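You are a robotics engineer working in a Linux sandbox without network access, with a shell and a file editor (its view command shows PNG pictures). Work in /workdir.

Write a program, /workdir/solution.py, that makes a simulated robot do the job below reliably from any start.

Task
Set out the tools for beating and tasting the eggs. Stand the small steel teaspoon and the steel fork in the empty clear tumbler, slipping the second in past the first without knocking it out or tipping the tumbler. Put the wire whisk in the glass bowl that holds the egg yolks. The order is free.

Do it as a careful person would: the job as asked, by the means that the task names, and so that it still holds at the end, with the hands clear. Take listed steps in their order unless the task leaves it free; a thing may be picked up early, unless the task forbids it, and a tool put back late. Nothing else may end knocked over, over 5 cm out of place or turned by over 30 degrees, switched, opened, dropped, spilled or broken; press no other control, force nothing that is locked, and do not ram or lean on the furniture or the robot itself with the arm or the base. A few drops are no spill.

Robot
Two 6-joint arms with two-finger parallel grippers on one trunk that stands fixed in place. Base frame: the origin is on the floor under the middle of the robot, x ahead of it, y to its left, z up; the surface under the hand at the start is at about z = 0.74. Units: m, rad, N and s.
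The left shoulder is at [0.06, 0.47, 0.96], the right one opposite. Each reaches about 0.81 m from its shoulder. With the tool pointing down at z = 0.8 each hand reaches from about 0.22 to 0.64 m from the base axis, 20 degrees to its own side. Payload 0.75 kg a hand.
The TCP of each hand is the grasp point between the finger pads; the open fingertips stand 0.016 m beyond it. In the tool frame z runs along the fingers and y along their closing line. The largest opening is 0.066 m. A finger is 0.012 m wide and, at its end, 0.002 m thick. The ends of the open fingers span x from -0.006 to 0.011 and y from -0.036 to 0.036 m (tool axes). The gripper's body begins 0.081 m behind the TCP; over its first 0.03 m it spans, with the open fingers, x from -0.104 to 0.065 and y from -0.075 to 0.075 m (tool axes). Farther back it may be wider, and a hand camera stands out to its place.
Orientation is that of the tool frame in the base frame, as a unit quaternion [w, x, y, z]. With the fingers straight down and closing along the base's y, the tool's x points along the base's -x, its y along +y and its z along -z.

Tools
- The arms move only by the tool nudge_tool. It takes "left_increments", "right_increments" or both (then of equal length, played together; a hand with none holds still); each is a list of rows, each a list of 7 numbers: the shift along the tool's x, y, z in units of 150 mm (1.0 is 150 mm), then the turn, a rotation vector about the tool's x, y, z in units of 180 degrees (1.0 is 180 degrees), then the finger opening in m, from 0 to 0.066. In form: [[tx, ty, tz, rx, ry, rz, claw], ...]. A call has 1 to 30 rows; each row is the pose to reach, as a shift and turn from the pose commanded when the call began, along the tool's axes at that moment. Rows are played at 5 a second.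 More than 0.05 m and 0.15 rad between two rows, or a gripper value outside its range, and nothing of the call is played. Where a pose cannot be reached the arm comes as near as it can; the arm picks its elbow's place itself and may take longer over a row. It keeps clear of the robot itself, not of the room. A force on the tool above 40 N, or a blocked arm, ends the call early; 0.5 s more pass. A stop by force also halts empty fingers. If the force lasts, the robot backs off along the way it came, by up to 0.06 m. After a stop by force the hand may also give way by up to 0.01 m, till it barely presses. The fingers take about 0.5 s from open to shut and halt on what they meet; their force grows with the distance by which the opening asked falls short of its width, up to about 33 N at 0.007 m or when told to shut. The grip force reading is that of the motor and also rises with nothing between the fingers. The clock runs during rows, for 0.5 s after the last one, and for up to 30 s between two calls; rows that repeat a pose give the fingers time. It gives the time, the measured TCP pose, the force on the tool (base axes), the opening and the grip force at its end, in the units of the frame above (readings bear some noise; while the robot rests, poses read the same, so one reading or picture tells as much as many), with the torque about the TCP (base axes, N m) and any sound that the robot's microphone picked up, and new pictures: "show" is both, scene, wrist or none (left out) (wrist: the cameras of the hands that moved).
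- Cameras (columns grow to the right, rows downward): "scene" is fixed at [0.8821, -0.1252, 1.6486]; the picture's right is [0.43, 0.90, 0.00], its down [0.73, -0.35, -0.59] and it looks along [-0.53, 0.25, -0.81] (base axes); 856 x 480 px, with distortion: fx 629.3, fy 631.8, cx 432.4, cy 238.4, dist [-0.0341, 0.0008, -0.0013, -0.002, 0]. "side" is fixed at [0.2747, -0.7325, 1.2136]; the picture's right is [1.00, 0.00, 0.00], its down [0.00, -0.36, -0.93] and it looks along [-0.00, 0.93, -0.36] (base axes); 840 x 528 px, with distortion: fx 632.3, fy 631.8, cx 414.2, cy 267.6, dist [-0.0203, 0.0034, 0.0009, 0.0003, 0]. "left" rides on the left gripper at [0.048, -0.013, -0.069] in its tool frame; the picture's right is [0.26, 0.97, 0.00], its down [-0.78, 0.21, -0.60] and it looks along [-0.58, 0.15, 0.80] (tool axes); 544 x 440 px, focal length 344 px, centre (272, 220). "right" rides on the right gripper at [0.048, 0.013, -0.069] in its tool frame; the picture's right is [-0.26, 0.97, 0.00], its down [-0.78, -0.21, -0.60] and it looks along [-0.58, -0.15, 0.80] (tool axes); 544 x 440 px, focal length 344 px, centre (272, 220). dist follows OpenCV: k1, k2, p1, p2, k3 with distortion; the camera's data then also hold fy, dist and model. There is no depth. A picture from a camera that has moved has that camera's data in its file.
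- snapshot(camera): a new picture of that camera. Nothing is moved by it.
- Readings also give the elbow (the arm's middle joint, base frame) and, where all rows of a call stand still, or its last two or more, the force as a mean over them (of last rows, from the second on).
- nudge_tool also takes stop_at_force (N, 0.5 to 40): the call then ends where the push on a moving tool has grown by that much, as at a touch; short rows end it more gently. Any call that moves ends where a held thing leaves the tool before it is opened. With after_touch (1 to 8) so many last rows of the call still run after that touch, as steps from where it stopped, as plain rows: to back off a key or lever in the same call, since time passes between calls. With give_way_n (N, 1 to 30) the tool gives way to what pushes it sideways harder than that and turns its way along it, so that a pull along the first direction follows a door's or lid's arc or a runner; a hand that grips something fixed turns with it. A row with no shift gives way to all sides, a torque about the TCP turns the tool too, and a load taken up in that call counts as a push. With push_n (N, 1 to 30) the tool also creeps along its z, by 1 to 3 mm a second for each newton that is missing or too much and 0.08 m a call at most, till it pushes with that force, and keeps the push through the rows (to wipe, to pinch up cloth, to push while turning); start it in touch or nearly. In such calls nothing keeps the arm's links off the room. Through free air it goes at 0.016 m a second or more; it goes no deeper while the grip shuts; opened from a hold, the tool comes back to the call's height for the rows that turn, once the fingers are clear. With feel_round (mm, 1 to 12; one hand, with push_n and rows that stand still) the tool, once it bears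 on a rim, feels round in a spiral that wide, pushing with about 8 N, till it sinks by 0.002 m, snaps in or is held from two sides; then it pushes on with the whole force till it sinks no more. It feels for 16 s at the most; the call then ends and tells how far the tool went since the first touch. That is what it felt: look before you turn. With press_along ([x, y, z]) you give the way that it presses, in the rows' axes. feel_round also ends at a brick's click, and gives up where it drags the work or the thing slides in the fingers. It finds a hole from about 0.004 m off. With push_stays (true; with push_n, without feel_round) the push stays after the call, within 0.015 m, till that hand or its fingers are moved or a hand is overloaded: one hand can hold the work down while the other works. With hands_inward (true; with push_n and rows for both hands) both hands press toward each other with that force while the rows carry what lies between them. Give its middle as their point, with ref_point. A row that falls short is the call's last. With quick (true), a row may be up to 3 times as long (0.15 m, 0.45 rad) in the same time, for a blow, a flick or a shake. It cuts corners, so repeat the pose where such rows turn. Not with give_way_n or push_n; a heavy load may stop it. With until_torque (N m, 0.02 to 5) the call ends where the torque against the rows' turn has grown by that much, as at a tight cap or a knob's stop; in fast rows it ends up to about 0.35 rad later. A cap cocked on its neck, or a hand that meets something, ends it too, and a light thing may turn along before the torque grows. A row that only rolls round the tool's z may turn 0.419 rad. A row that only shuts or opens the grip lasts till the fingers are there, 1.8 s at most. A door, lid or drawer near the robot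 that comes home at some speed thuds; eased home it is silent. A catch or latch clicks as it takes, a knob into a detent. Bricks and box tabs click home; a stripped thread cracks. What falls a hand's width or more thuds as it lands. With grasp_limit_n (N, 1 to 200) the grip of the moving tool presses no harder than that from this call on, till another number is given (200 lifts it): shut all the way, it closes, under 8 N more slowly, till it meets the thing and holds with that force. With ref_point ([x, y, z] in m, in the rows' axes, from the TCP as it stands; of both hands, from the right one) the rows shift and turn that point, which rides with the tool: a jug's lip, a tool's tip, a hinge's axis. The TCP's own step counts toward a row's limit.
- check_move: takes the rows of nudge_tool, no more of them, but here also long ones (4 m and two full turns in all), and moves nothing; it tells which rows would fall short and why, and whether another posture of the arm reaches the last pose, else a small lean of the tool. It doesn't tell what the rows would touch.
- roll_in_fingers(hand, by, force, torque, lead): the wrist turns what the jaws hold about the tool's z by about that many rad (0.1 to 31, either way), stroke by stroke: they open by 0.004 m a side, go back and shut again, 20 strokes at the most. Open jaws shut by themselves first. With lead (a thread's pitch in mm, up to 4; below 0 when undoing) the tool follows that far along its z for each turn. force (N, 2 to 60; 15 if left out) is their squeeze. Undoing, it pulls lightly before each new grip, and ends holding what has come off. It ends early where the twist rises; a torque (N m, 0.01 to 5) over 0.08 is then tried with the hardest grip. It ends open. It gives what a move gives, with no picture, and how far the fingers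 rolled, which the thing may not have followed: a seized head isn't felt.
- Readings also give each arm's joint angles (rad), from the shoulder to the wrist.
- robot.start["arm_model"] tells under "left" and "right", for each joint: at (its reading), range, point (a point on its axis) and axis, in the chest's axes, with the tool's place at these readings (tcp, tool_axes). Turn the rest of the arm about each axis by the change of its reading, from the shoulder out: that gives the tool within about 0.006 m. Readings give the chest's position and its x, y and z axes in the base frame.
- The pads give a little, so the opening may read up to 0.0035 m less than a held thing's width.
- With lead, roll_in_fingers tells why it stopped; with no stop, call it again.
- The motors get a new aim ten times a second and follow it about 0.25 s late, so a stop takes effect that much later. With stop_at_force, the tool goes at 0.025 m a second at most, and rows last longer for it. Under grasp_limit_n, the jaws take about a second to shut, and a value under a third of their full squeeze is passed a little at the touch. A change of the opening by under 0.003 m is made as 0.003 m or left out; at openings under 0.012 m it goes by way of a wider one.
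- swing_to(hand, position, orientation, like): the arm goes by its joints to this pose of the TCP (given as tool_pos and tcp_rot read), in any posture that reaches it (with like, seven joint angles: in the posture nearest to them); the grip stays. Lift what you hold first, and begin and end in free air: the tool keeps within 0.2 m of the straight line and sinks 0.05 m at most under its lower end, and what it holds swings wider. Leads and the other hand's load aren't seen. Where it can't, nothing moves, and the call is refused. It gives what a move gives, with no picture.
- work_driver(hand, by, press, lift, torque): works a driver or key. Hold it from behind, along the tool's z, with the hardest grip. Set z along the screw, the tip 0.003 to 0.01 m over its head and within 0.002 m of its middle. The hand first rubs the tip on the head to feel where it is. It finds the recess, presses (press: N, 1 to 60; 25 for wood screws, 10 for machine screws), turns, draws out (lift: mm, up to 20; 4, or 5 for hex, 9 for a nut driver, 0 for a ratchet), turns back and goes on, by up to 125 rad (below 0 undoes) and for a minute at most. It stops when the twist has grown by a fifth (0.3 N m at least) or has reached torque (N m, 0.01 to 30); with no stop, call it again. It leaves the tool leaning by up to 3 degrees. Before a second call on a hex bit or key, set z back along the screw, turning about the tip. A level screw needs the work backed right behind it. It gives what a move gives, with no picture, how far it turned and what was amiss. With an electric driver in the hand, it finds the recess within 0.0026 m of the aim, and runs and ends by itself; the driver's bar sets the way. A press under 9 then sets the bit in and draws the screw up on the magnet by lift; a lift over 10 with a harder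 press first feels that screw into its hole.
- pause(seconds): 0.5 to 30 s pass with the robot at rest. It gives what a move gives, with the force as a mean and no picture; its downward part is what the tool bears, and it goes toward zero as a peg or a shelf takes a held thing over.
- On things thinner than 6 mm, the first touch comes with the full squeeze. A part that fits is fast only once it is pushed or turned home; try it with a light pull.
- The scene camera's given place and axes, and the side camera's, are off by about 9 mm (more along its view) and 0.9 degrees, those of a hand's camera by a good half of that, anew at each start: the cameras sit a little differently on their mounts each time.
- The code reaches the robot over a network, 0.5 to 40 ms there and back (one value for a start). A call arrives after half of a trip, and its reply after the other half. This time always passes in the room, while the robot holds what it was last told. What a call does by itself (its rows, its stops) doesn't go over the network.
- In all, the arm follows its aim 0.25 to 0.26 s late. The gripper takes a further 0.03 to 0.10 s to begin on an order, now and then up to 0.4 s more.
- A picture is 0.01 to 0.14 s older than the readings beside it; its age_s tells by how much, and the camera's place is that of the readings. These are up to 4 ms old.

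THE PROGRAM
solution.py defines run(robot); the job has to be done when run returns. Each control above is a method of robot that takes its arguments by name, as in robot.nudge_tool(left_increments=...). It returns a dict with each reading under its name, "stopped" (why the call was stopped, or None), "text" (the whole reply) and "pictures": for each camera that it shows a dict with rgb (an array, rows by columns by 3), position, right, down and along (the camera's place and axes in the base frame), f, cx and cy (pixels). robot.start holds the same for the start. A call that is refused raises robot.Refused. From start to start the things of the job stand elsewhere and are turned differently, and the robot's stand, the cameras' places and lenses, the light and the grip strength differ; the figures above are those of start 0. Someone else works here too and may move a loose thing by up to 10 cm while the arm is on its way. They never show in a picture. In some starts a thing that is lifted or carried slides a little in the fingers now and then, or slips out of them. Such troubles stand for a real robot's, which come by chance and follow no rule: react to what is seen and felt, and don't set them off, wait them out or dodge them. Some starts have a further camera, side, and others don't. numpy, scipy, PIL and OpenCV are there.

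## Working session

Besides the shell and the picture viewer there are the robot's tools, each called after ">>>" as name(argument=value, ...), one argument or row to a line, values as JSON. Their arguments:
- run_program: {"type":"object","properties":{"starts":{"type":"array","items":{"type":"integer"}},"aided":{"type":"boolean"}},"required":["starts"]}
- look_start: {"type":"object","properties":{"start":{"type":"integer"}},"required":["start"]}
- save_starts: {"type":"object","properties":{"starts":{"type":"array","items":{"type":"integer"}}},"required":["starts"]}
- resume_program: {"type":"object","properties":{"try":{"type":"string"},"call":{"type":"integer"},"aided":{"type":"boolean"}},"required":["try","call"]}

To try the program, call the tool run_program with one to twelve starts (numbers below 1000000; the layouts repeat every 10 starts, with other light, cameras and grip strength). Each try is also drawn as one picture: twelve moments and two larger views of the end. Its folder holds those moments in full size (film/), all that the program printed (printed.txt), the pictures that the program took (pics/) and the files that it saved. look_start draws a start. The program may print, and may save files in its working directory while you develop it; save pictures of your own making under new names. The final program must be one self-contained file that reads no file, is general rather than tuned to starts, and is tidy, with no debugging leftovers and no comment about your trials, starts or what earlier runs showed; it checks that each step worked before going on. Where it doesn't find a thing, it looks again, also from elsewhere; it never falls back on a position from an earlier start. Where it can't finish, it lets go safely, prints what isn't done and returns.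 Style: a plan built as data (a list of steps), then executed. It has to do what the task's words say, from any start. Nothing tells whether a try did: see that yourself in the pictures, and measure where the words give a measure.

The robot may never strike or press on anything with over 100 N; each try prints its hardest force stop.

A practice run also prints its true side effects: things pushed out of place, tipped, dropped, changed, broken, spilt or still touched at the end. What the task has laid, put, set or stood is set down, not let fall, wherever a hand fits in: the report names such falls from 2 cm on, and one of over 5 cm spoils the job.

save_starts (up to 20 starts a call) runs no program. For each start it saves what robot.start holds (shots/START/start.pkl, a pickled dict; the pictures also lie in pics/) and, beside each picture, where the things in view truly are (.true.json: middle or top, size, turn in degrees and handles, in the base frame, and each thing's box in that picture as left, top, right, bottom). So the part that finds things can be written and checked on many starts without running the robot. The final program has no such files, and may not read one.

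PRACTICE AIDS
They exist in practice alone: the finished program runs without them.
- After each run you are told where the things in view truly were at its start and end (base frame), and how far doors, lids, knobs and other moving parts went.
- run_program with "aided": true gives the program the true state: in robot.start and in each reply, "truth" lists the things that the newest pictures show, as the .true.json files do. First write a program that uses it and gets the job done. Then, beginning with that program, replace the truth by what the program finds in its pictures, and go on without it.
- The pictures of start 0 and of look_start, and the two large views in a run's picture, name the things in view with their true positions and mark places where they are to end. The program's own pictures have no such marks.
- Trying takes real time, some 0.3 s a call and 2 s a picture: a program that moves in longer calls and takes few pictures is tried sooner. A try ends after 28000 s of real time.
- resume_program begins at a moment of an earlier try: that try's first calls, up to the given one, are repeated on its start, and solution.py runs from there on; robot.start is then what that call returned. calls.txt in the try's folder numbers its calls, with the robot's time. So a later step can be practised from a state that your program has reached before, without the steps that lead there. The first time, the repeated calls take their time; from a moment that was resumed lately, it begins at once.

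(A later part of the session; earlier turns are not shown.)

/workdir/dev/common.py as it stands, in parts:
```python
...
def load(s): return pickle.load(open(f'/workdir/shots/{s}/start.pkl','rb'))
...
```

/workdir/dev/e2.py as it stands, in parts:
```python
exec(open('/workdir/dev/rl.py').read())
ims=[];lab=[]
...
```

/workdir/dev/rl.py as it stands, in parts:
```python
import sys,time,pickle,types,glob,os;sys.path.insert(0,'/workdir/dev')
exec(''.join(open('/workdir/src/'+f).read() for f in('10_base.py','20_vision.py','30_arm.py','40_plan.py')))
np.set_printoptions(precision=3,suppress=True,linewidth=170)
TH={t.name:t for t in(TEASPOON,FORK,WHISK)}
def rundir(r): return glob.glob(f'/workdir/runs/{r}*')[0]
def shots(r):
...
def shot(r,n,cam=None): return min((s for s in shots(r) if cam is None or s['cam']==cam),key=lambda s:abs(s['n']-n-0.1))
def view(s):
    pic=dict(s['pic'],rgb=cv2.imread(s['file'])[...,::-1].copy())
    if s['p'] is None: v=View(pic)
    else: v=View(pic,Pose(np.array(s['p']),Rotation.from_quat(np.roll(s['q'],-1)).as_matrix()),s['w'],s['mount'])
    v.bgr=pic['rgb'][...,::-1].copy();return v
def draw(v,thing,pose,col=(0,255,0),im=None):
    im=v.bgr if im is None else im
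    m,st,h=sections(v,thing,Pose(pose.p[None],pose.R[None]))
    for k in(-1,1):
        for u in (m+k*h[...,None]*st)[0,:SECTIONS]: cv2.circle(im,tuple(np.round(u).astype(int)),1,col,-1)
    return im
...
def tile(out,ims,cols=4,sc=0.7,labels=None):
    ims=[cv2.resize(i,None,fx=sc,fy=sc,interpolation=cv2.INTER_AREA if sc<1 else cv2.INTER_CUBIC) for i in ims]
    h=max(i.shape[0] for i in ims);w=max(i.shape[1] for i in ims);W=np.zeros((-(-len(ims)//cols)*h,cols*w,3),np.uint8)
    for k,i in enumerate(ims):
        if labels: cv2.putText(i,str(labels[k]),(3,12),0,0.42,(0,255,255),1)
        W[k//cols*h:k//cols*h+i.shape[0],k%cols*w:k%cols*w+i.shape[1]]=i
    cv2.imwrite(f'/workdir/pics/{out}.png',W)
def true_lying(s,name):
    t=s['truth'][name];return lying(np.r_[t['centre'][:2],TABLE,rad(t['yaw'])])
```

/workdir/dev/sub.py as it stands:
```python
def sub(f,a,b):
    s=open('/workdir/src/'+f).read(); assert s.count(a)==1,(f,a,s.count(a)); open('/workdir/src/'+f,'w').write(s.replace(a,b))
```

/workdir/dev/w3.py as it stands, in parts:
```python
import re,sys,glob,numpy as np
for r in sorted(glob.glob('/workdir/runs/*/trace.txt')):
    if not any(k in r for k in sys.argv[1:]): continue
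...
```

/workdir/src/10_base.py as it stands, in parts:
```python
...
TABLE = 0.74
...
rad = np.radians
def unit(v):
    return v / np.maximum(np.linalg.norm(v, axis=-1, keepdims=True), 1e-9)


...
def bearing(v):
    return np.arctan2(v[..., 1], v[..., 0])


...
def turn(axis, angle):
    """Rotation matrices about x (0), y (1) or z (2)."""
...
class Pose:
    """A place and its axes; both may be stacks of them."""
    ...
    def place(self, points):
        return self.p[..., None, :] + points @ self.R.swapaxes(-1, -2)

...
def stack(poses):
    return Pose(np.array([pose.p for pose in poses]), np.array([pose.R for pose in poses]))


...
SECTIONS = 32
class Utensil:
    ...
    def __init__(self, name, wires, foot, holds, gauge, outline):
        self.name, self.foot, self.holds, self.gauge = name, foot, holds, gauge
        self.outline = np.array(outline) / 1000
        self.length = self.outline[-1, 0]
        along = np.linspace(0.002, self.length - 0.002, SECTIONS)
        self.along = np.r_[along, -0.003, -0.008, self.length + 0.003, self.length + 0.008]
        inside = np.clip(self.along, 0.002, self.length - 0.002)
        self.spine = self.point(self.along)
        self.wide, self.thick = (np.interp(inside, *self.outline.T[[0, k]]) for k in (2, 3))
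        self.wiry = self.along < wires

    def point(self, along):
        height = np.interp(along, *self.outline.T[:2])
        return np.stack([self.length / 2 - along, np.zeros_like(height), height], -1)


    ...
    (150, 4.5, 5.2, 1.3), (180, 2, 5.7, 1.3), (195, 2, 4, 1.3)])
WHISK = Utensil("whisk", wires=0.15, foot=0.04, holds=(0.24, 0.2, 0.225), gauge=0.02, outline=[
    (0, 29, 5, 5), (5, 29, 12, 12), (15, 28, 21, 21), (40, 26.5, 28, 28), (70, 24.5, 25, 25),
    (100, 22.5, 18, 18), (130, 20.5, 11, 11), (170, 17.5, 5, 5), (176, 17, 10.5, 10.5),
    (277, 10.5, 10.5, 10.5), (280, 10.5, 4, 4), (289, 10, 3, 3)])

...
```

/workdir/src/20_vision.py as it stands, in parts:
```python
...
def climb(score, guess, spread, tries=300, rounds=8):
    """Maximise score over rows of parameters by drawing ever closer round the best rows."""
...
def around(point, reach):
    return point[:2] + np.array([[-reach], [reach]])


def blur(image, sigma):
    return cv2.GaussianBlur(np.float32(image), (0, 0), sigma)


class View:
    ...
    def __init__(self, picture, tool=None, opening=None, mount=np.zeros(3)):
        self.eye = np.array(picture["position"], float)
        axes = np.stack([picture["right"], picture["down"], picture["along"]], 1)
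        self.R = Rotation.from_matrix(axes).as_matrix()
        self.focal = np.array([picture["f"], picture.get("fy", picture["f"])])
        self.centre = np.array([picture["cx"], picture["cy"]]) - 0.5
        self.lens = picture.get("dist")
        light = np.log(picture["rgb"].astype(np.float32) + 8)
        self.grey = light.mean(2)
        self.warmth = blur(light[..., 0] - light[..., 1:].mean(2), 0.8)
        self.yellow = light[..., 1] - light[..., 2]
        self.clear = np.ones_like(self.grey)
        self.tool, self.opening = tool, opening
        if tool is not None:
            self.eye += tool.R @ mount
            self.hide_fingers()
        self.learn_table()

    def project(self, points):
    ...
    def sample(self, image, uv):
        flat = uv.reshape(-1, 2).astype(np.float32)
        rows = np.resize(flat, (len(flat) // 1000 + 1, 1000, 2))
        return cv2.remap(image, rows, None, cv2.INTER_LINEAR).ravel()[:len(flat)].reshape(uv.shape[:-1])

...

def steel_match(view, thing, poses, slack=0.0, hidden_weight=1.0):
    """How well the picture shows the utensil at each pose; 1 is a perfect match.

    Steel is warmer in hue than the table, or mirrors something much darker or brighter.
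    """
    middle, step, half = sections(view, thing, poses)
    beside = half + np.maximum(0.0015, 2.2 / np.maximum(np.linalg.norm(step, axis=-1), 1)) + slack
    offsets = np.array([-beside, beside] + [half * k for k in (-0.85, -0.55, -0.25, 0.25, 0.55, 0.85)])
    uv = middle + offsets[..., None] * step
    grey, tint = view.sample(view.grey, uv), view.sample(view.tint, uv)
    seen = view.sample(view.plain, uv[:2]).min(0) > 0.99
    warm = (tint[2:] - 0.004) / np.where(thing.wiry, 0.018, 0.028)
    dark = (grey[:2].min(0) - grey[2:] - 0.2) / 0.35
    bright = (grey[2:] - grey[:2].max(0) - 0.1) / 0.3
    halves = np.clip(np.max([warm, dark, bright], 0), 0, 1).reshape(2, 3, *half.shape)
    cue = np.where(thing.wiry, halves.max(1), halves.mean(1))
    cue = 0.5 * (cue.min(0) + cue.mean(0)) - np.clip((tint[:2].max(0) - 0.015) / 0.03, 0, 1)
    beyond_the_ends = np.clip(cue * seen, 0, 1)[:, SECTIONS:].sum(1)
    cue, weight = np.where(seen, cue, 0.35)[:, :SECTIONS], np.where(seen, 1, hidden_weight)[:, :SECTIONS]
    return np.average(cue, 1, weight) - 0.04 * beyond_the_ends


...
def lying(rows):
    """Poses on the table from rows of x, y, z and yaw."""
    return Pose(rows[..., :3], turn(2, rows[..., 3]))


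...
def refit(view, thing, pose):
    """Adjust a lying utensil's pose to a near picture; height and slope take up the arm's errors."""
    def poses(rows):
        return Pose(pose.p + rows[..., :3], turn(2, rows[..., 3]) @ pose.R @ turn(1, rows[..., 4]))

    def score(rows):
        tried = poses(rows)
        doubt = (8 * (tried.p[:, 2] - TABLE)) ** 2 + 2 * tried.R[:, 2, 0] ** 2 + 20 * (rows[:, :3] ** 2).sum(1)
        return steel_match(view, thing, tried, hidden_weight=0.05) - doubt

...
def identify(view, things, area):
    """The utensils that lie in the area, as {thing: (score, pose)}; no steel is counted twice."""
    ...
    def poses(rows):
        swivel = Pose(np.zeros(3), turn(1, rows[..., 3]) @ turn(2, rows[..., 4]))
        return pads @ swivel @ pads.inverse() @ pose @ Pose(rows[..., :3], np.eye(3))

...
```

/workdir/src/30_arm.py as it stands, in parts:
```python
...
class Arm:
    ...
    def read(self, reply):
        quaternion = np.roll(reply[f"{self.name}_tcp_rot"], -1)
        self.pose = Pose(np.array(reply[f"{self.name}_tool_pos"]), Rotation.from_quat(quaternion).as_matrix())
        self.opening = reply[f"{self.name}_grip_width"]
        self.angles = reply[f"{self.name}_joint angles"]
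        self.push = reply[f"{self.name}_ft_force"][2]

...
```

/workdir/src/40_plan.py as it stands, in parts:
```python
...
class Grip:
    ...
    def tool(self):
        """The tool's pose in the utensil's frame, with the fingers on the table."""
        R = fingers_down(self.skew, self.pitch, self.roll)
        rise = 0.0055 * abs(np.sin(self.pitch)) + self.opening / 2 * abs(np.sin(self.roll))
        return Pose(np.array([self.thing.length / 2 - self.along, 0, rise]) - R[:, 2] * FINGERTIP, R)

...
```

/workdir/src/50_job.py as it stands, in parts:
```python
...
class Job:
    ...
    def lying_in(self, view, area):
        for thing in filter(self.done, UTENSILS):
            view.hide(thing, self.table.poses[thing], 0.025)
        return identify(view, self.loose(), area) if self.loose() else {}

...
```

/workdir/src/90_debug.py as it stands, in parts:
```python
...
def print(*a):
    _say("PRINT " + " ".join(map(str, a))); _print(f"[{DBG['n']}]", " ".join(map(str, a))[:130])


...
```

```bash
cd /workdir; cat > dev/w4.py <<'E'
exec(open('/workdir/dev/rl.py').read())
import re
# w4.py run,lo,hi : pictures of a pick with the fitted outline from the trace
ims=[];lab=[]
for a in sys.argv[1:]:
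    r,lo,hi=a.split(',');S=shots(r)
    for l in open(rundir(r)+'/trace.txt'):
        n=int(l[1:l.index(' ')])
        if not int(lo)<=n<=int(hi) or not('refit(' in l or 'identify(' in l): continue
        s=min(S,key=lambda s:abs(s['n']-n));v=view(s);tail=l.split('->')[1]
        F=[(re.search(r'refit\((\w+)',l)[1],)+re.search(r'\(([-\d.]+), <\[(.*?)\] yaw(\S+) sl(\S+)>',tail).groups()] if 'refit' in l else re.findall(r'(\w+):\(([-\d.]+), <\[(.*?)\] yaw(\S+) sl(\S+?)>',tail)
        for k,sc,p,y,sl in F: draw(v,TH[k],Pose(np.array(p.split(),float),turn(2,rad(float(y)))@turn(1,-rad(float(sl)))))
        ims.append(v.bgr);lab.append(f"{r[-6:]} {n} "+' '.join(f[0][0]+f[1] for f in F))
tile('m1',ims,cols=4,sc=0.72,labels=lab)
E
rm -f pics/m1.png; python3 dev/w4.py 018_start4,169,186 018_start8,117,137 018_start9,247,268
```

```text
(no output)
```

View /workdir/pics/m1.png

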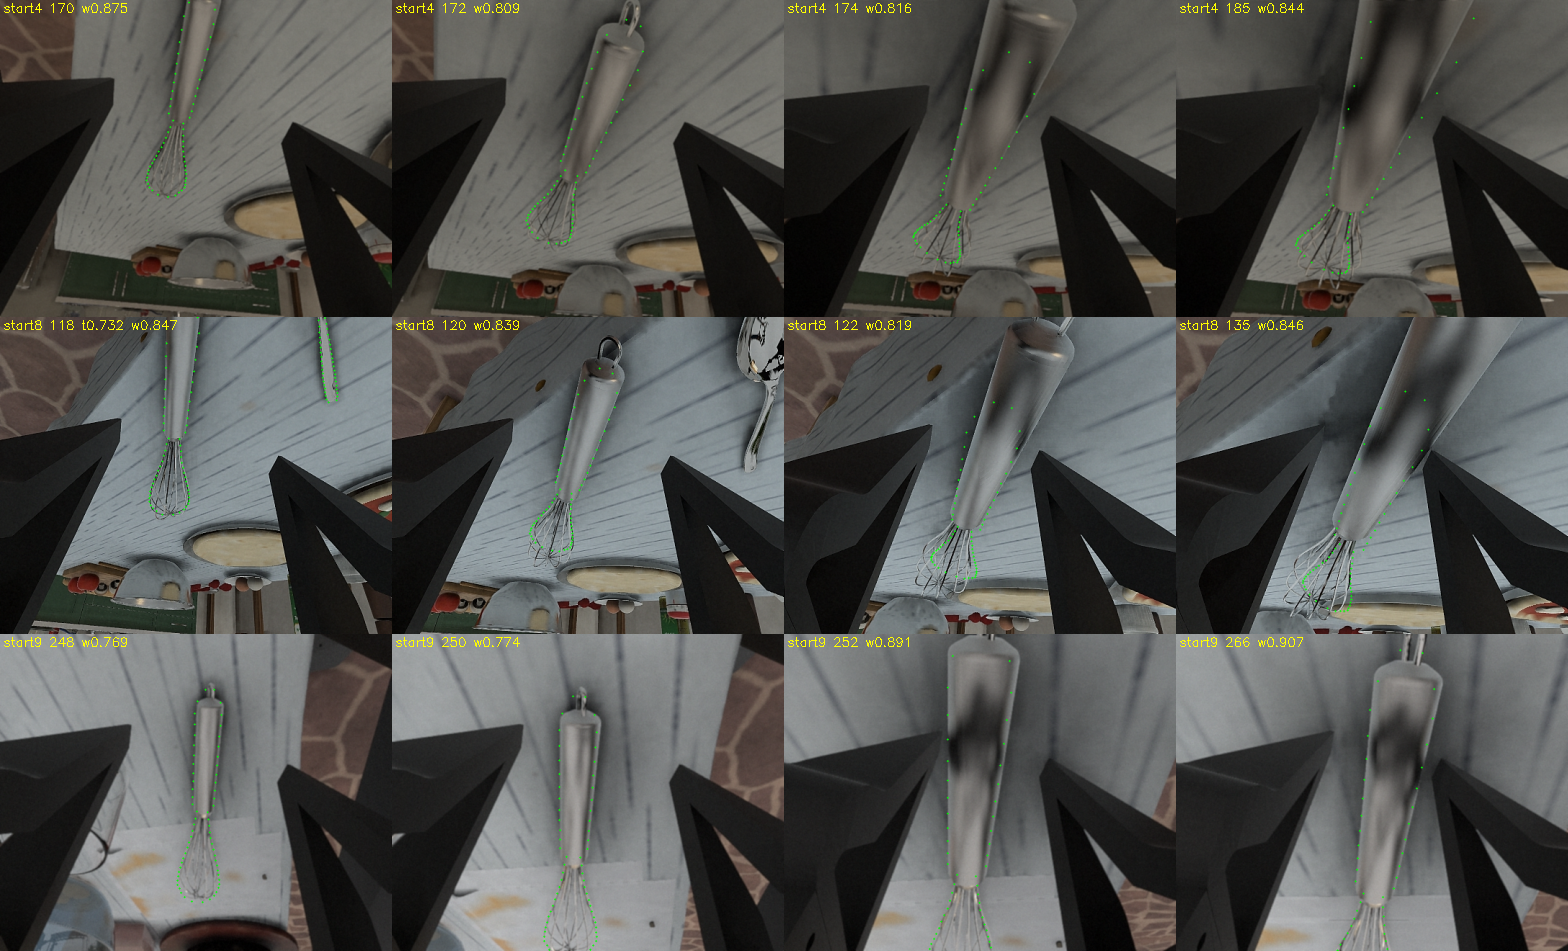

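```bash
cd /workdir; cat > dev/e3.py <<'E'
exec(open('/workdir/dev/rl.py').read())
import re
from multiprocessing import Pool
def picks(r):
    S=shots(r);out=[];L=open(rundir(r)+'/trace.txt').read().splitlines()
    for i,l in enumerate(L):
        m=re.search(r'^\[(\d+) .* pick\(G\((\w+) (\w+) ',l)
        if m:
            seq=list(takewhile(lambda s:s['stack'][-1:]==['pick'],[s for s in S if s['n']>int(m[1])]))
            if len(seq)==4: out.append((r,m[3],seq))
    return out
MID={'teaspoon':0.07,'fork':0.0975,'whisk':0.1445}
def one(job):
    r,k,seq=job;th=TH[k];V=[view(s) for s in seq]
    lie=[TH[q] for q,t in seq[0]['truth'].items() if q in TH and t['centre'][2]<0.775]
    f=identify(V[0],lie,around(seq[0]['poses'][k][0],0.17))
    if th not in f: return r,k,seq[0]['n'],None
    sc,P=f[th];errs=[];scs=[sc];ims=[]
    for j,(v,s) in enumerate(zip(V,seq)):
        if j: sc,P=refit(v,th,P);scs.append(sc)
        T=true_lying(s,k);e=(P.place(th.point(np.array([MID[k]])))[0]-T.p)@T.R;errs.append(e[0]*1000)
        ims.append(cv2.resize(draw(v,th,P),None,fx=.5,fy=.5))
    return r,k,seq[0]['n'],np.array(errs),np.array(scs),ims
if __name__=='__main__':
    J=sum((picks(r) for r in sys.argv[2:]),[]);J=[j for j in J if j[1][0] in sys.argv[1]];R=Pool(2).map(one,J)
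    for k in TH:
        Q=[x for x in R if x[1]==k and x[3] is not None]
        if not Q: continue
        E=np.array([x[3] for x in Q]);print(k,len(Q),'mean',E.mean(0).round(1),'sd',E.std(0).round(1),'min score',np.min([x[4] for x in Q],0).round(2))
        print('   last',' '.join(f"{x[0][-1]}/{x[2]}:{x[3][-1]:.0f}" for x in Q))
    Q=sorted([x for x in R if x[3] is not None],key=lambda x:-abs(x[3][-1]))[:8]
    tile('m1',sum((x[5] for x in Q),[]),cols=8,sc=0.72,labels=sum(([f'{x[0][-6:]} {x[2]} {e:.0f}' for e in x[3]] for x in Q),[]))
E
export OMP_NUM_THREADS=1; RUNS="017_start2 017_start3 017_start5 018_start4 018_start6 018_start7 018_start8 018_start9"; echo $RUNS > dev/runs.txt; python3 dev/e3.py tfw $RUNS
python3 - <<'E'
exec(open('/workdir/dev/sub.py').read())
sub('10_base.py',"""(176, 17, 10.5, 10.5),
    (277, 10.5, 10.5, 10.5), (280, 10.5, 4, 4), (289, 10, 3, 3)])""","""(176, 17, 10.5, 10.5),
    (278, 10.5, 10.5, 10.5)])""")
E
python3 dev/e3.py w $RUNS
sed -i 's/ + 20 \* (rows\[:, :3\] \*\* 2).sum(1)/ + 200 * (rows[:, :3] ** 2).sum(1)/' src/20_vision.py;  python3 dev/e3.py tfw $RUNS
```

```text
teaspoon 15 mean [ 1.8 -1.1  0.2  0.3] sd [7.2 5.8 5.7 5.8] min score [0.62 0.82 0.85 0.86]
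   last 2/13:1 2/48:8 2/103:8 3/27:-1 5/20:0 5/76:3 4/255:-13 4/291:-8 4/334:-7 4/371:-1 6/14:4 6/62:8 7/32:3 9/58:-2 9/86:0
fork 12 mean [-1.1  1.8  3.9  4.6] sd [8.  4.2 3.2 2. ] min score [0.86 0.93 0.95 0.96]
   last 2/138:6 3/104:-0 3/217:6 5/116:4 5/152:3 4/62:5 4/100:4 6/99:4 7/72:6 8/47:5 9/129:7 9/173:7
whisk 17 mean [12.5 10.5 11.4 11.8] sd [15.2 15.2 14.7 10.5] min score [0.76 0.42 0.78 0.72]
   last 2/175:15 2/209:2 3/144:13 3/177:2 5/199:12 5/234:4 4/136:5 4/170:-1 4/224:7 6/135:11 6/169:4 7/104:16 7/159:12 8/80:38 8/118:36 9/210:8 9/248:15
whisk 17 mean [5.8 4.7 5.7 5.2] sd [20.  17.5 17.1 17.9] min score [0.74 0.75 0.78 0.75]
   last 2/175:31 2/209:-6 3/144:15 3/177:-39 5/199:13 5/234:-8 4/136:10 4/170:-2 4/224:-19 6/135:13 6/169:3 7/104:-14 7/159:11 8/80:32 8/118:22 9/210:16 9/248:11
teaspoon 15 mean [1.8 0.7 1.  0.9] sd [7.2 5.7 5.4 5.6] min score [0.62 0.83 0.86 0.84]
   last 2/13:3 2/48:8 2/103:8 3/27:-6 5/20:0 5/76:3 4/255:9 4/291:-8 4/334:-10 4/371:1 6/14:1 6/62:6 7/32:0 9/58:-3 9/86:0
fork 12 mean [-1.1  0.9  2.4  3.4] sd [8.  5.  4.1 4. ] min score [0.86 0.91 0.94 0.93]
   last 2/138:7 3/104:-0 3/217:6 5/116:3 5/152:3 4/62:5 4/100:4 6/99:3 7/72:6 8/47:-8 9/129:6 9/173:7
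whisk 17 mean [ 7.1  6.9  8.9 10.5] sd [17.9 16.5 15.2 12.2] min score [0.74 0.38 0.74 0.65]
   last 2/175:28 2/209:-6 3/144:3 3/177:-5 5/199:2 5/234:6 4/136:10 4/170:-2 4/224:24 6/135:6 6/169:3 7/104:10 7/159:12 8/80:44 8/118:16 9/210:16 9/248:11
```

View /workdir/pics/m1.png

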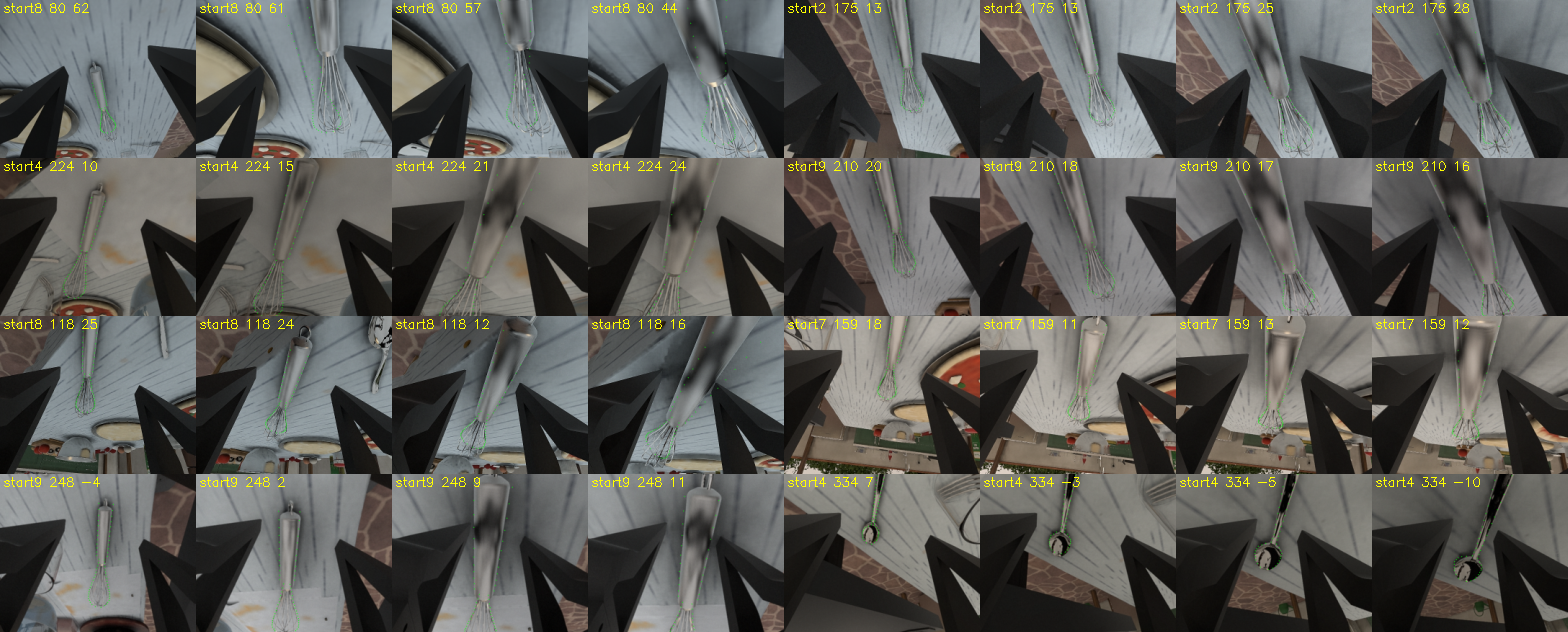

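```bash
cd /workdir; cat > dev/w5.py <<'E'
exec(open('/workdir/dev/rl.py').read())
ims=[];lab=[]
for r,n in [('018_start8',80),('018_start8',118),('017_start2',175),('018_start9',210),('018_start4',224),('018_start7',159)]:
    s=shot(r,n);v=view(s);T=true_lying(s,'whisk');c=v.project(T.p).astype(int)
    x0=np.clip(c[0]-90,0,544-180);crop=lambda im:im[0:360,x0:x0+180]
    g=blur(v.grey,0.6);hp=abs(g-blur(v.grey,2.0))
    G=lambda a:cv2.cvtColor(np.uint8(np.clip(a,0,255)),cv2.COLOR_GRAY2BGR)
    ims.append(np.vstack([crop(v.bgr),crop(G(100+v.tint*2500)),crop(G(blur(hp,1.5)*2500))]));lab.append(f'{r[-6:]} {n}')
tile('m1',ims,cols=6,sc=1.15,labels=lab)
E
python3 dev/w5.py
```

```text
(no output)
```

View /workdir/pics/m1.png

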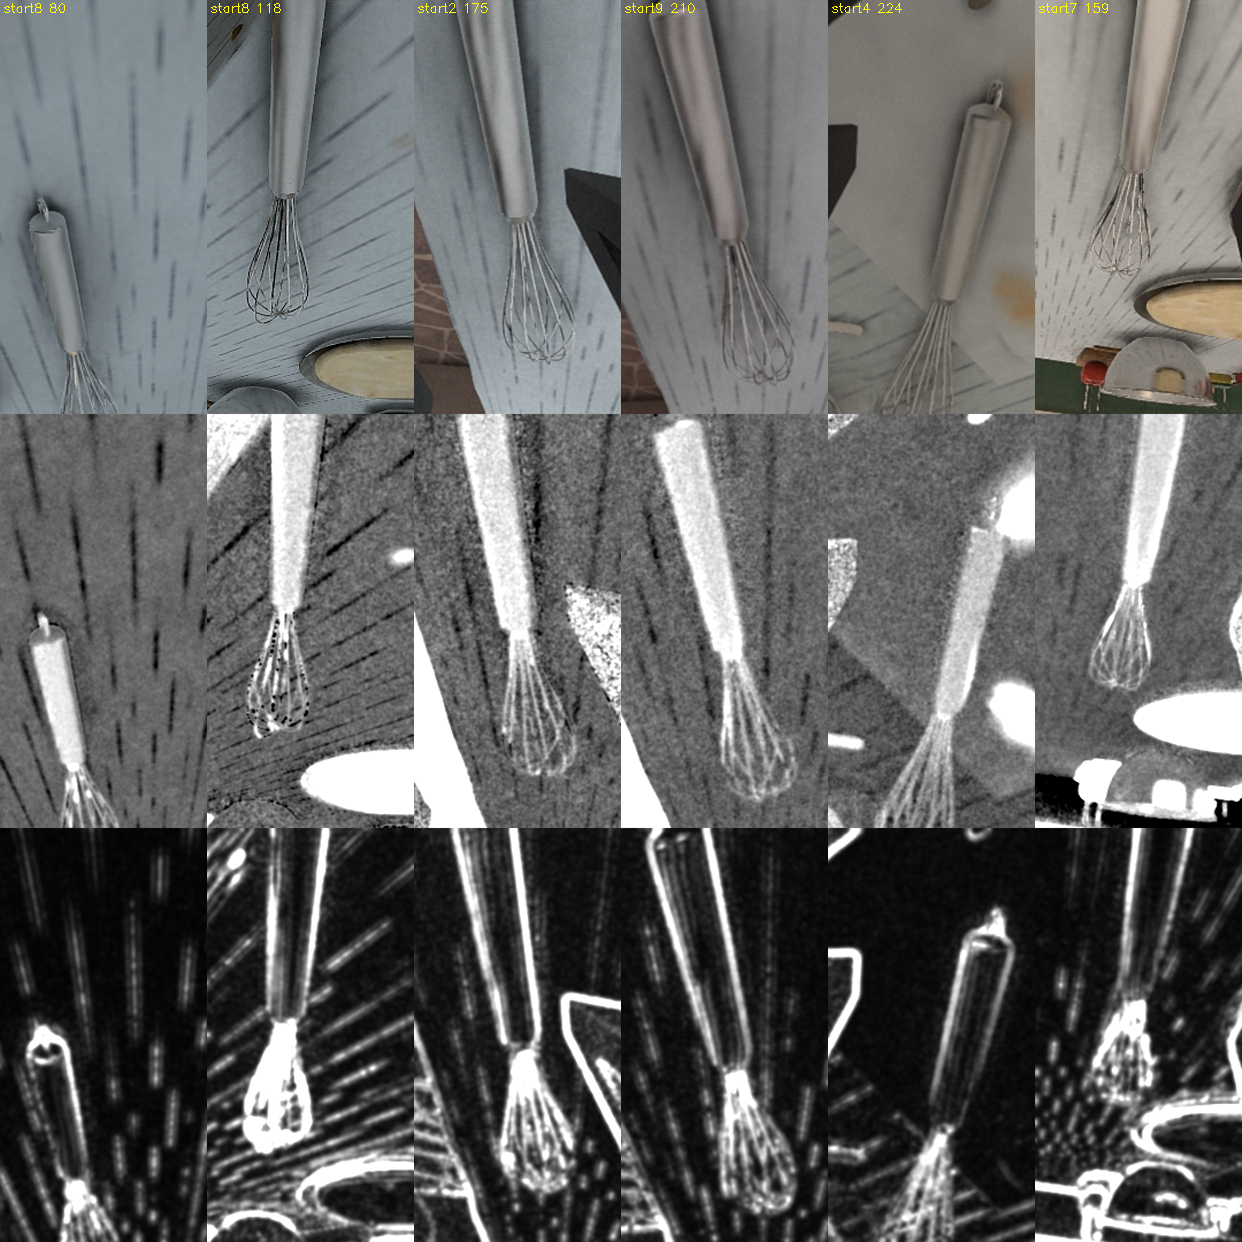

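```bash
cd /workdir; python3 - <<'E'
exec(open('/workdir/dev/sub.py').read())
sub('20_vision.py',"""        self.yellow = light[..., 1] - light[..., 2]
""","""        self.yellow = light[..., 1] - light[..., 2]
        self.busy = np.minimum(blur(abs(blur(self.grey, 0.6) - blur(self.grey, 2)), 1.5) / 0.05, 1)
""")
sub('20_vision.py','''def steel_match(view''','''def neck_match(view, poses):
    """1 where the picture is busy with the whisk's wires right up to its handle, and calm on the handle."""
    spine = poses.place(WHISK.point(WHISK.wires + np.outer([-1, 1], [3, 6, 10, 15, 22, 32]).ravel() / 1000))
    axis = poses.R[:, None, :, 0]
    uv = view.project(spine + unit(np.cross(axis, np.cross(view.eye - spine, axis))) * WHISK.gauge / 2)
    wires, handle = np.split((view.sample(view.busy, uv) - 0.5) * view.sample(view.clear, uv), 2, 1)
    return (wires - handle).mean(1)


def steel_match(view''')
sub('20_vision.py',"""    return np.average(cue, 1, weight) - 0.04 * beyond_the_ends
""","""    match = np.average(cue, 1, weight) - 0.04 * beyond_the_ends
    return 0.75 * match + 0.3 * neck_match(view, poses) if thing is WHISK else match
""")
sub('10_base.py','wires=0.15,','wires=0.175,')
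sub('10_base.py','(170, 17.5, 5, 5), (176, 17, 10.5, 10.5),','(174, 17, 5, 5), (176, 17, 10.5, 10.5),')
E
export OMP_NUM_THREADS=1; python3 dev/e3.py w $(cat dev/runs.txt)
```

```text
multiprocessing.pool.RemoteTraceback: 
"""
Traceback (most recent call last):
  File "/workdir/dev/e3.py", line 16, in one
    f=identify(V[0],lie,around(seq[0]['poses'][k][0],0.17))
  File "<string>", line 386, in identify
  File "<string>", line 347, in candidates
  File "<string>", line 325, in steel_match
  File "<string>", line 298, in neck_match
AttributeError: 'Utensil' object has no attribute 'wires'. Did you mean: 'wide'?
"""

The above exception was the direct cause of the following exception:

Traceback (most recent call last):
  File "/workdir/dev/e3.py", line 25, in <module>
    J=sum((picks(r) for r in sys.argv[2:]),[]);J=[j for j in J if j[1][0] in sys.argv[1]];R=Pool(2).map(one,J)
                                                                                            ~~~~~~~~~~~^^^^^^^
AttributeError: 'Utensil' object has no attribute 'wires'
```

View /workdir/pics/m1.png

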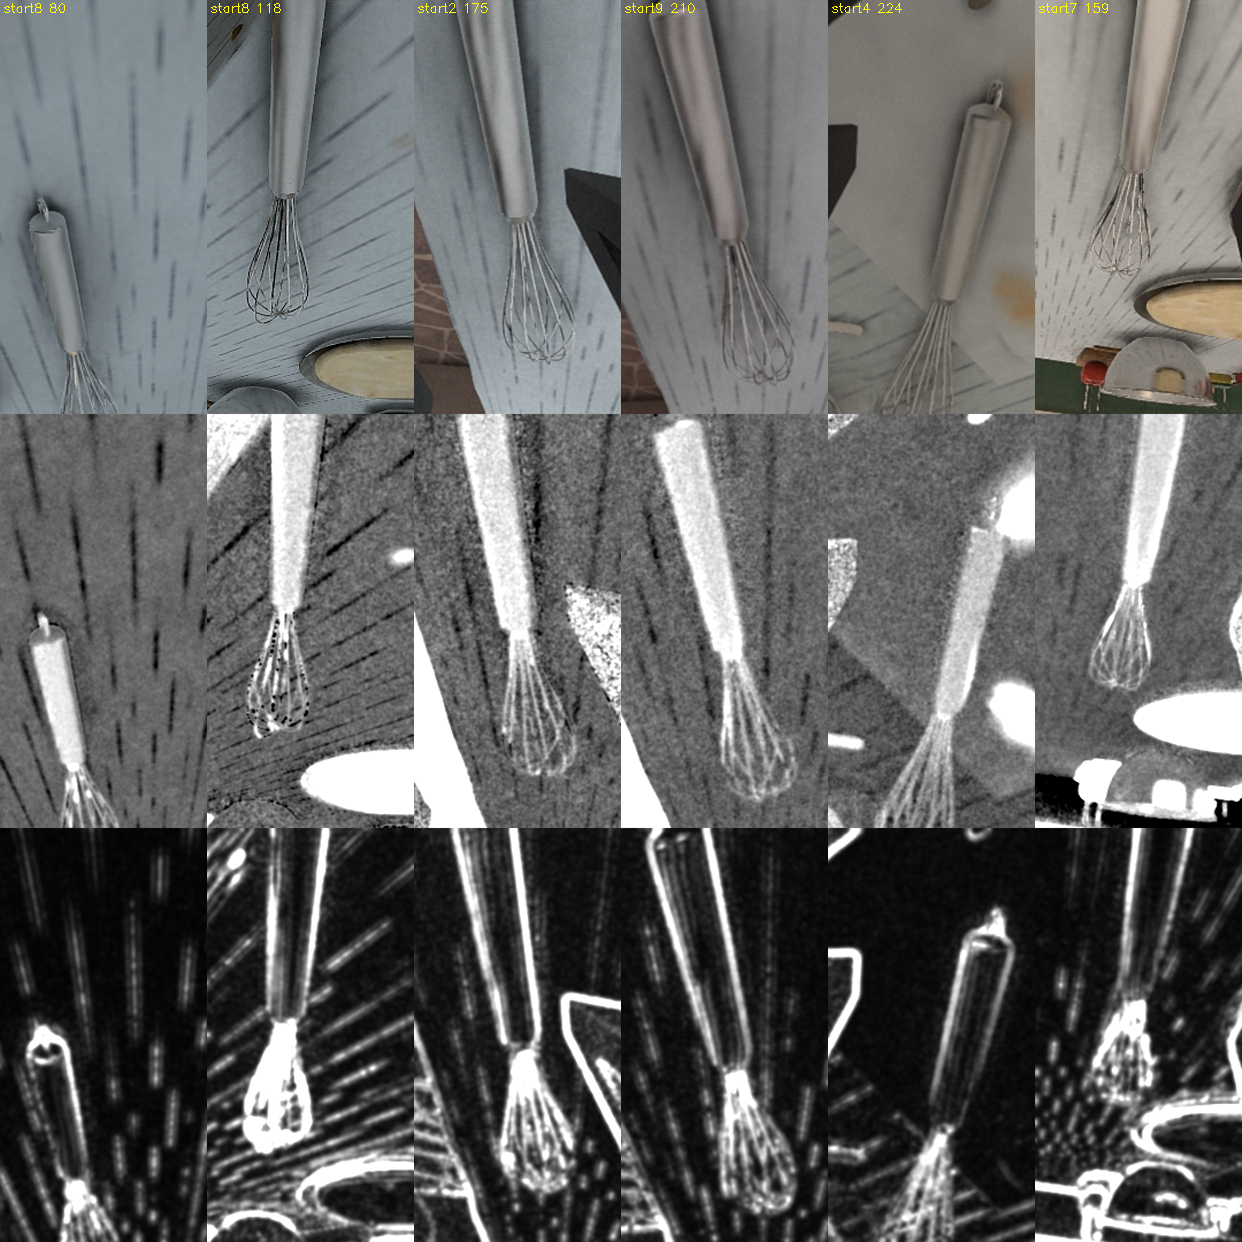

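```bash
cd /workdir; python3 - <<'E'
exec(open('/workdir/dev/sub.py').read())
sub('10_base.py','self.name, self.foot, self.holds, self.gauge = name, foot, holds, gauge','self.name, self.wires, self.foot, self.holds, self.gauge = name, wires, foot, holds, gauge')
E
export OMP_NUM_THREADS=1; rm -f pics/m1.png; python3 dev/e3.py w $(cat dev/runs.txt) 2>&1 | tail -5
```

```text
whisk 17 mean [9.5 9.8 9.1 8.1] sd [13.1 13.4 11.8  9. ] min score [0.74 0.59 0.75 0.77]
   last 2/175:22 2/209:9 3/144:14 3/177:-15 5/199:2 5/234:-4 4/136:6 4/170:10 4/224:5 6/135:8 6/169:4 7/104:6 7/159:5 8/80:24 8/118:15 9/210:16 9/248:12
```

View /workdir/pics/m1.png

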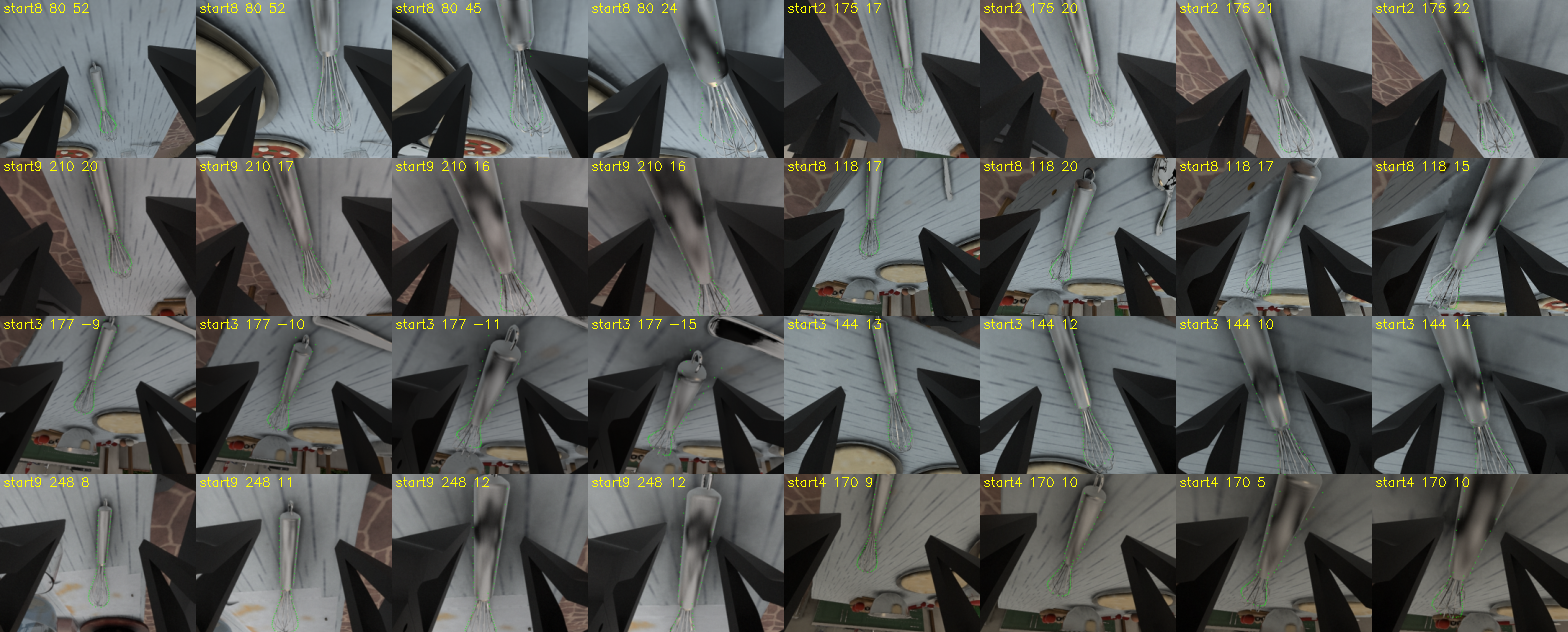

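```bash
cd /workdir; python3 - <<'E'
import json,glob
for t in json.load(open(glob.glob('/workdir/shots/0/pics/*scene.true.json')[0])):
    if isinstance(t,dict) and t.get('name')=='whisk': print(t)
E
cat > dev/w6.py <<'E'
exec(open('/workdir/dev/rl.py').read())
ims=[];lab=[]
for r,n in [('018_start8',80),('018_start8',118),('017_start2',175),('018_start9',210),('017_start3',177),('018_start9',248)]:
    s=shot(r,n);v=view(s);T=true_lying(s,'whisk');T=T+T.R[:,0]*0.0055
    sc,P=identify(v,[WHISK],around(T.p,0.17))[WHISK]
    row,b=climb(lambda q:steel_match(v,WHISK,lying(q))-(8*(q[:,2]-TABLE))**2,np.r_[T.p,bearing(T.R[:,0])],[.006,.006,.003,.04],600,12)
    print(r,n,f'{sc:.2f}',(P.p-T.p)@T.R*1000,neck_match(v,stack([P])),'| from truth',f'{b:.2f}',(row[:3]-T.p)@T.R*1000,neck_match(v,lying(row[None])))
    draw(v,WHISK,P);draw(v,WHISK,lying(row),(0,0,255));x0=np.clip(int(v.project(T.p)[0])-75,0,544-150)
    ims.append(v.bgr[:,x0:x0+150]);lab.append(f'{r[-6:]} {n}')
tile('m1',ims,cols=6,sc=1.7,labels=lab)
E
python3 dev/w6.py
```

```text
018_start8 80 0.86 [ 52.738 -37.239  -1.951] [0.76] | from truth 0.26 [ 6.152  7.643 -3.221] [0.72]
018_start8 118 0.83 [ 12.617 -13.485   1.418] [0.655] | from truth 0.84 [ 12.769 -13.483   1.074] [0.664]
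017_start2 175 0.89 [15.599 -0.056 -7.715] [0.753] | from truth 0.88 [14.55   0.621 -4.156] [0.732]
018_start9 210 0.91 [19.742  0.444 -0.639] [0.743] | from truth 0.91 [19.782  0.327 -0.267] [0.748]
017_start3 177 0.75 [-8.476  7.122 -4.964] [0.487] | from truth 0.77 [-1.647  7.754 -8.755] [0.531]
018_start9 248 0.75 [ 7.904  8.666 -2.337] [0.752] | from truth 0.76 [ 7.754  8.527 -2.154] [0.761]
```

View /workdir/pics/m1.png

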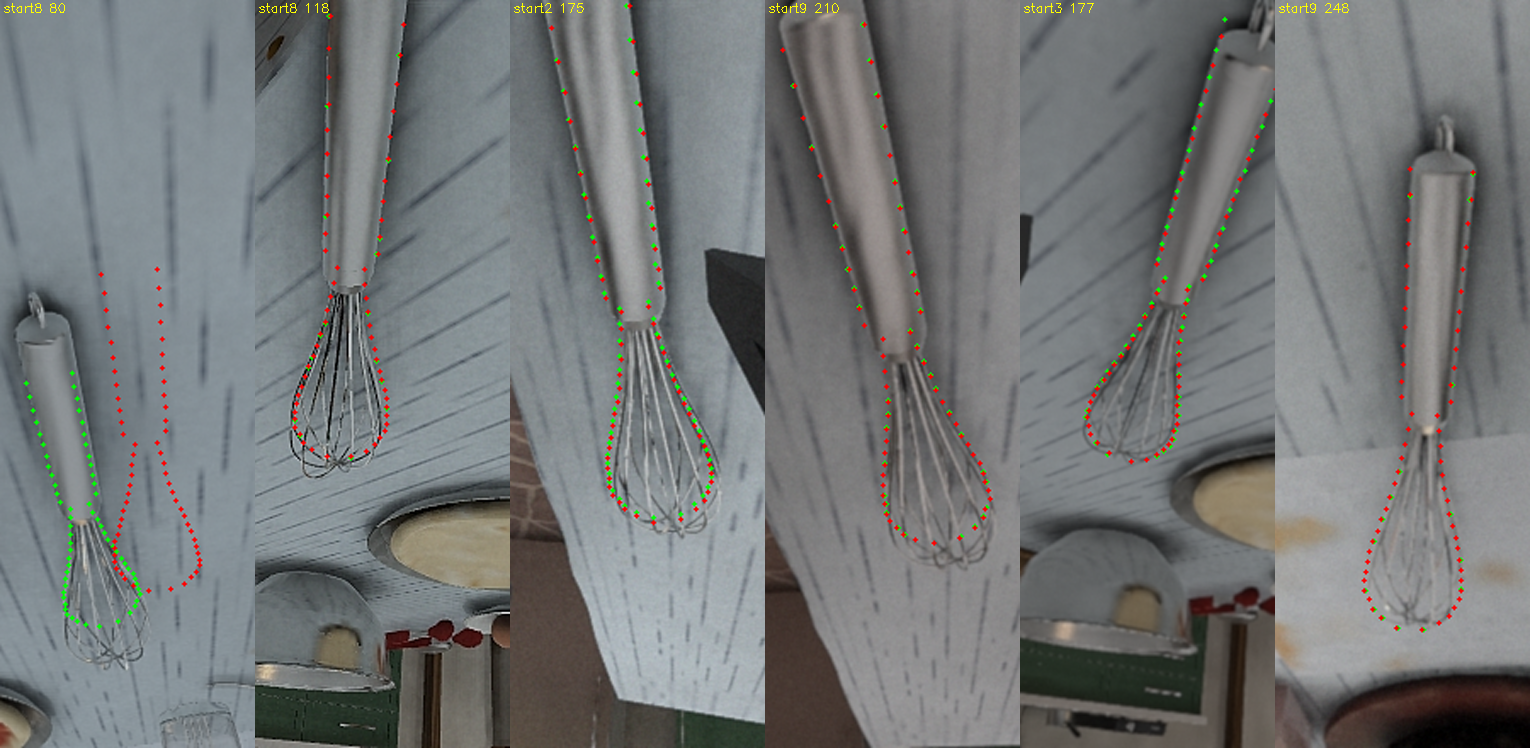

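```bash
cd /workdir; python3 - <<'E'
exec(open('/workdir/dev/sub.py').read())
s=open('/workdir/src/20_vision.py').read()
a=s.index("def neck_match");b=s.index("def steel_match")
s=s[:a]+'''def wire_match(view, poses):
    """1 where the picture is busy with the whisk's wires from its handle to its crown, and calm beyond both."""
    def square_to(a, b):
        return unit(np.cross(a, np.cross(b, a)))

    axis = poses.R[:, None, :, 0]
    neck = poses.place(WHISK.point(WHISK.wires + np.outer([-1, 1], [3, 6, 10, 15, 22, 32]).ravel() / 1000))
    neck += square_to(axis, view.eye - neck) * WHISK.gauge / 2
    head = poses.place(WHISK.point(np.array([0.03])))
    crown = head + square_to(head - view.eye, axis) * np.array([[20], [26], [35], [42]]) / 1000
    uv = view.project(np.concatenate([neck, crown], 1))
    return (view.sample(view.busy, uv) - 0.5) * view.sample(view.clear, uv) @ np.repeat([1, -1, 1, -1], [6, 6, 2, 2]) / 8


'''+s[b:]
open('/workdir/src/20_vision.py','w').write(s)
sub('20_vision.py',"""    beyond_the_ends = np.clip(cue * seen, 0, 1)[:, SECTIONS:].sum(1)
""","""    beyond_the_ends = np.clip(cue * seen, 0, 1)[:, SECTIONS + 2 * (thing is WHISK):].sum(1)
""")
sub('20_vision.py',"neck_match(view, poses) if","wire_match(view, poses) if")
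E
export OMP_NUM_THREADS=1; python3 dev/e3.py w $(cat dev/runs.txt) 2>&1 | tail -5
python3 - <<'E'
exec(open('/workdir/dev/sub.py').read())
sub('20_vision.py',"""        doubt = (8 * (tried.p[:, 2] - TABLE)) ** 2 + 2 * tried.R[:, 2, 0] ** 2 + 200 * (rows[:, :3] ** 2).sum(1)
""","""        slope = tried.R[:, 2, 0]
        under_the_hand = tried.p[:, 2] + slope * ((view.tool.p - tried.p)[:, :2] * tried.R[:, :2, 0]).sum(1)
        doubt = (20 * (under_the_hand - TABLE)) ** 2 + 2 * slope ** 2 + 200 * (rows[:, :3] ** 2).sum(1)
""")
E
python3 dev/e3.py w $(cat dev/runs.txt) 2>&1 | tail -5;  sed -i 's/ + 200 \* (rows\[:, :3\]/ + 40 * (rows[:, :3]/' src/20_vision.py; python3 dev/e3.py tfw $(cat dev/runs.txt) 2>&1 | tail -6
```

```text
whisk 17 mean [ 9.   9.6  9.2 10. ] sd [12.3 13.3 11.1  9.4] min score [0.64 0.49 0.68 0.75]
   last 2/175:17 2/209:8 3/144:11 3/177:-8 5/199:2 5/234:-2 4/136:12 4/170:1 4/224:6 6/135:6 6/169:3 7/104:17 7/159:11 8/80:32 8/118:16 9/210:24 9/248:12
whisk 17 mean [ 8.8  9.8  9.8 10.3] sd [12.6 13.5 11.6  8.1] min score [0.64 0.65 0.69 0.67]
   last 2/175:10 2/209:10 3/144:13 3/177:-13 5/199:9 5/234:-3 4/136:12 4/170:6 4/224:11 6/135:9 6/169:7 7/104:17 7/159:12 8/80:20 8/118:18 9/210:23 9/248:13
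teaspoon 15 mean [2.  1.7 2.8 2.2] sd [7.4 6.3 5.1 6. ] min score [0.62 0.83 0.81 0.8 ]
   last 2/13:5 2/48:8 2/103:8 3/27:-1 5/20:3 5/76:5 4/255:-9 4/291:-7 4/334:-2 4/371:0 6/14:14 6/62:5 7/32:8 9/58:-4 9/86:0
fork 12 mean [-1.6  2.3  4.2  4.5] sd [7.7 4.2 3.7 2.8] min score [0.86 0.93 0.96 0.96]
   last 2/138:7 3/104:-0 3/217:12 5/116:3 5/152:3 4/62:5 4/100:4 6/99:4 7/72:5 8/47:3 9/129:6 9/173:3
whisk 17 mean [ 9.1  9.3  9.3 10.4] sd [12.2  9.4  6.   6.5] min score [0.64 0.69 0.74 0.7 ]
   last 2/175:10 2/209:4 3/144:15 3/177:-7 5/199:10 5/234:3 4/136:12 4/170:13 4/224:9 6/135:11 6/169:6 7/104:18 7/159:11 8/80:7 8/118:17 9/210:23 9/248:13
```

```bash
cd /workdir; export OMP_NUM_THREADS=1; cp src/20_vision.py /tmp/v_crown.py; python3 - <<'E'
exec(open('/workdir/dev/sub.py').read())
s=open('/workdir/src/20_vision.py').read()
a=s.index("def wire_match");b=s.index("def steel_match")
s=s[:a]+'''def neck_match(view, poses):
    """1 where the picture is busy with the whisk's wires right up to its handle, and calm on the handle."""
    spine = poses.place(WHISK.point(WHISK.wires + np.outer([-1, 1], [3, 6, 10, 15, 22, 32]).ravel() / 1000))
    axis = poses.R[:, None, :, 0]
    uv = view.project(spine + unit(np.cross(axis, np.cross(view.eye - spine, axis))) * WHISK.gauge / 2)
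    wires, handle = np.split((view.sample(view.busy, uv) - 0.5) * view.sample(view.clear, uv), 2, 1)
    return (wires - handle).mean(1)


'''+s[b:]
s=s.replace('wire_match(view, poses) if','neck_match(view, poses) if')
open('/workdir/src/20_vision.py','w').write(s)
E
python3 dev/e3.py w $(cat dev/runs.txt) 2>&1 | tail -6; python3 - <<'E'
import json,glob
d=json.load(open(glob.glob('/workdir/shots/0/pics/*scene.true.json')[0]))
d=d.get('things',d) if isinstance(d,dict) else d
for t in d:
    if t['name'] in('whisk','glass bowl'): print(t)
E
```

```text
whisk 17 mean [8.9 9.1 8.9 9.9] sd [13.4 13.4  7.6  7.5] min score [0.74 0.67 0.76 0.79]
   last 2/175:10 2/209:14 3/144:16 3/177:-12 5/199:15 5/234:-3 4/136:14 4/170:13 4/224:12 6/135:14 6/169:3 7/104:18 7/159:12 8/80:7 8/118:14 9/210:11 9/248:11
{'name': 'whisk', 'centre': [0.36, -0.17, 0.767], 'size': [0.289, 0.056, 0.053], 'yaw': 0.0, 'tilt': 0, 'foot_top_z': [0.74, 0.793], 'handles': [[0.28, -0.172, 0.754]], 'box': [245, 258, 310, 402]}
{'name': 'glass bowl', 'centre': [0.583, 0.321, 0.783], 'size': [0.208, 0.205, 0.085], 'yaw': 0.0, 'tilt': 0, 'foot_top_z': [0.74, 0.825], 'box': [552, 243, 696, 371]}
```

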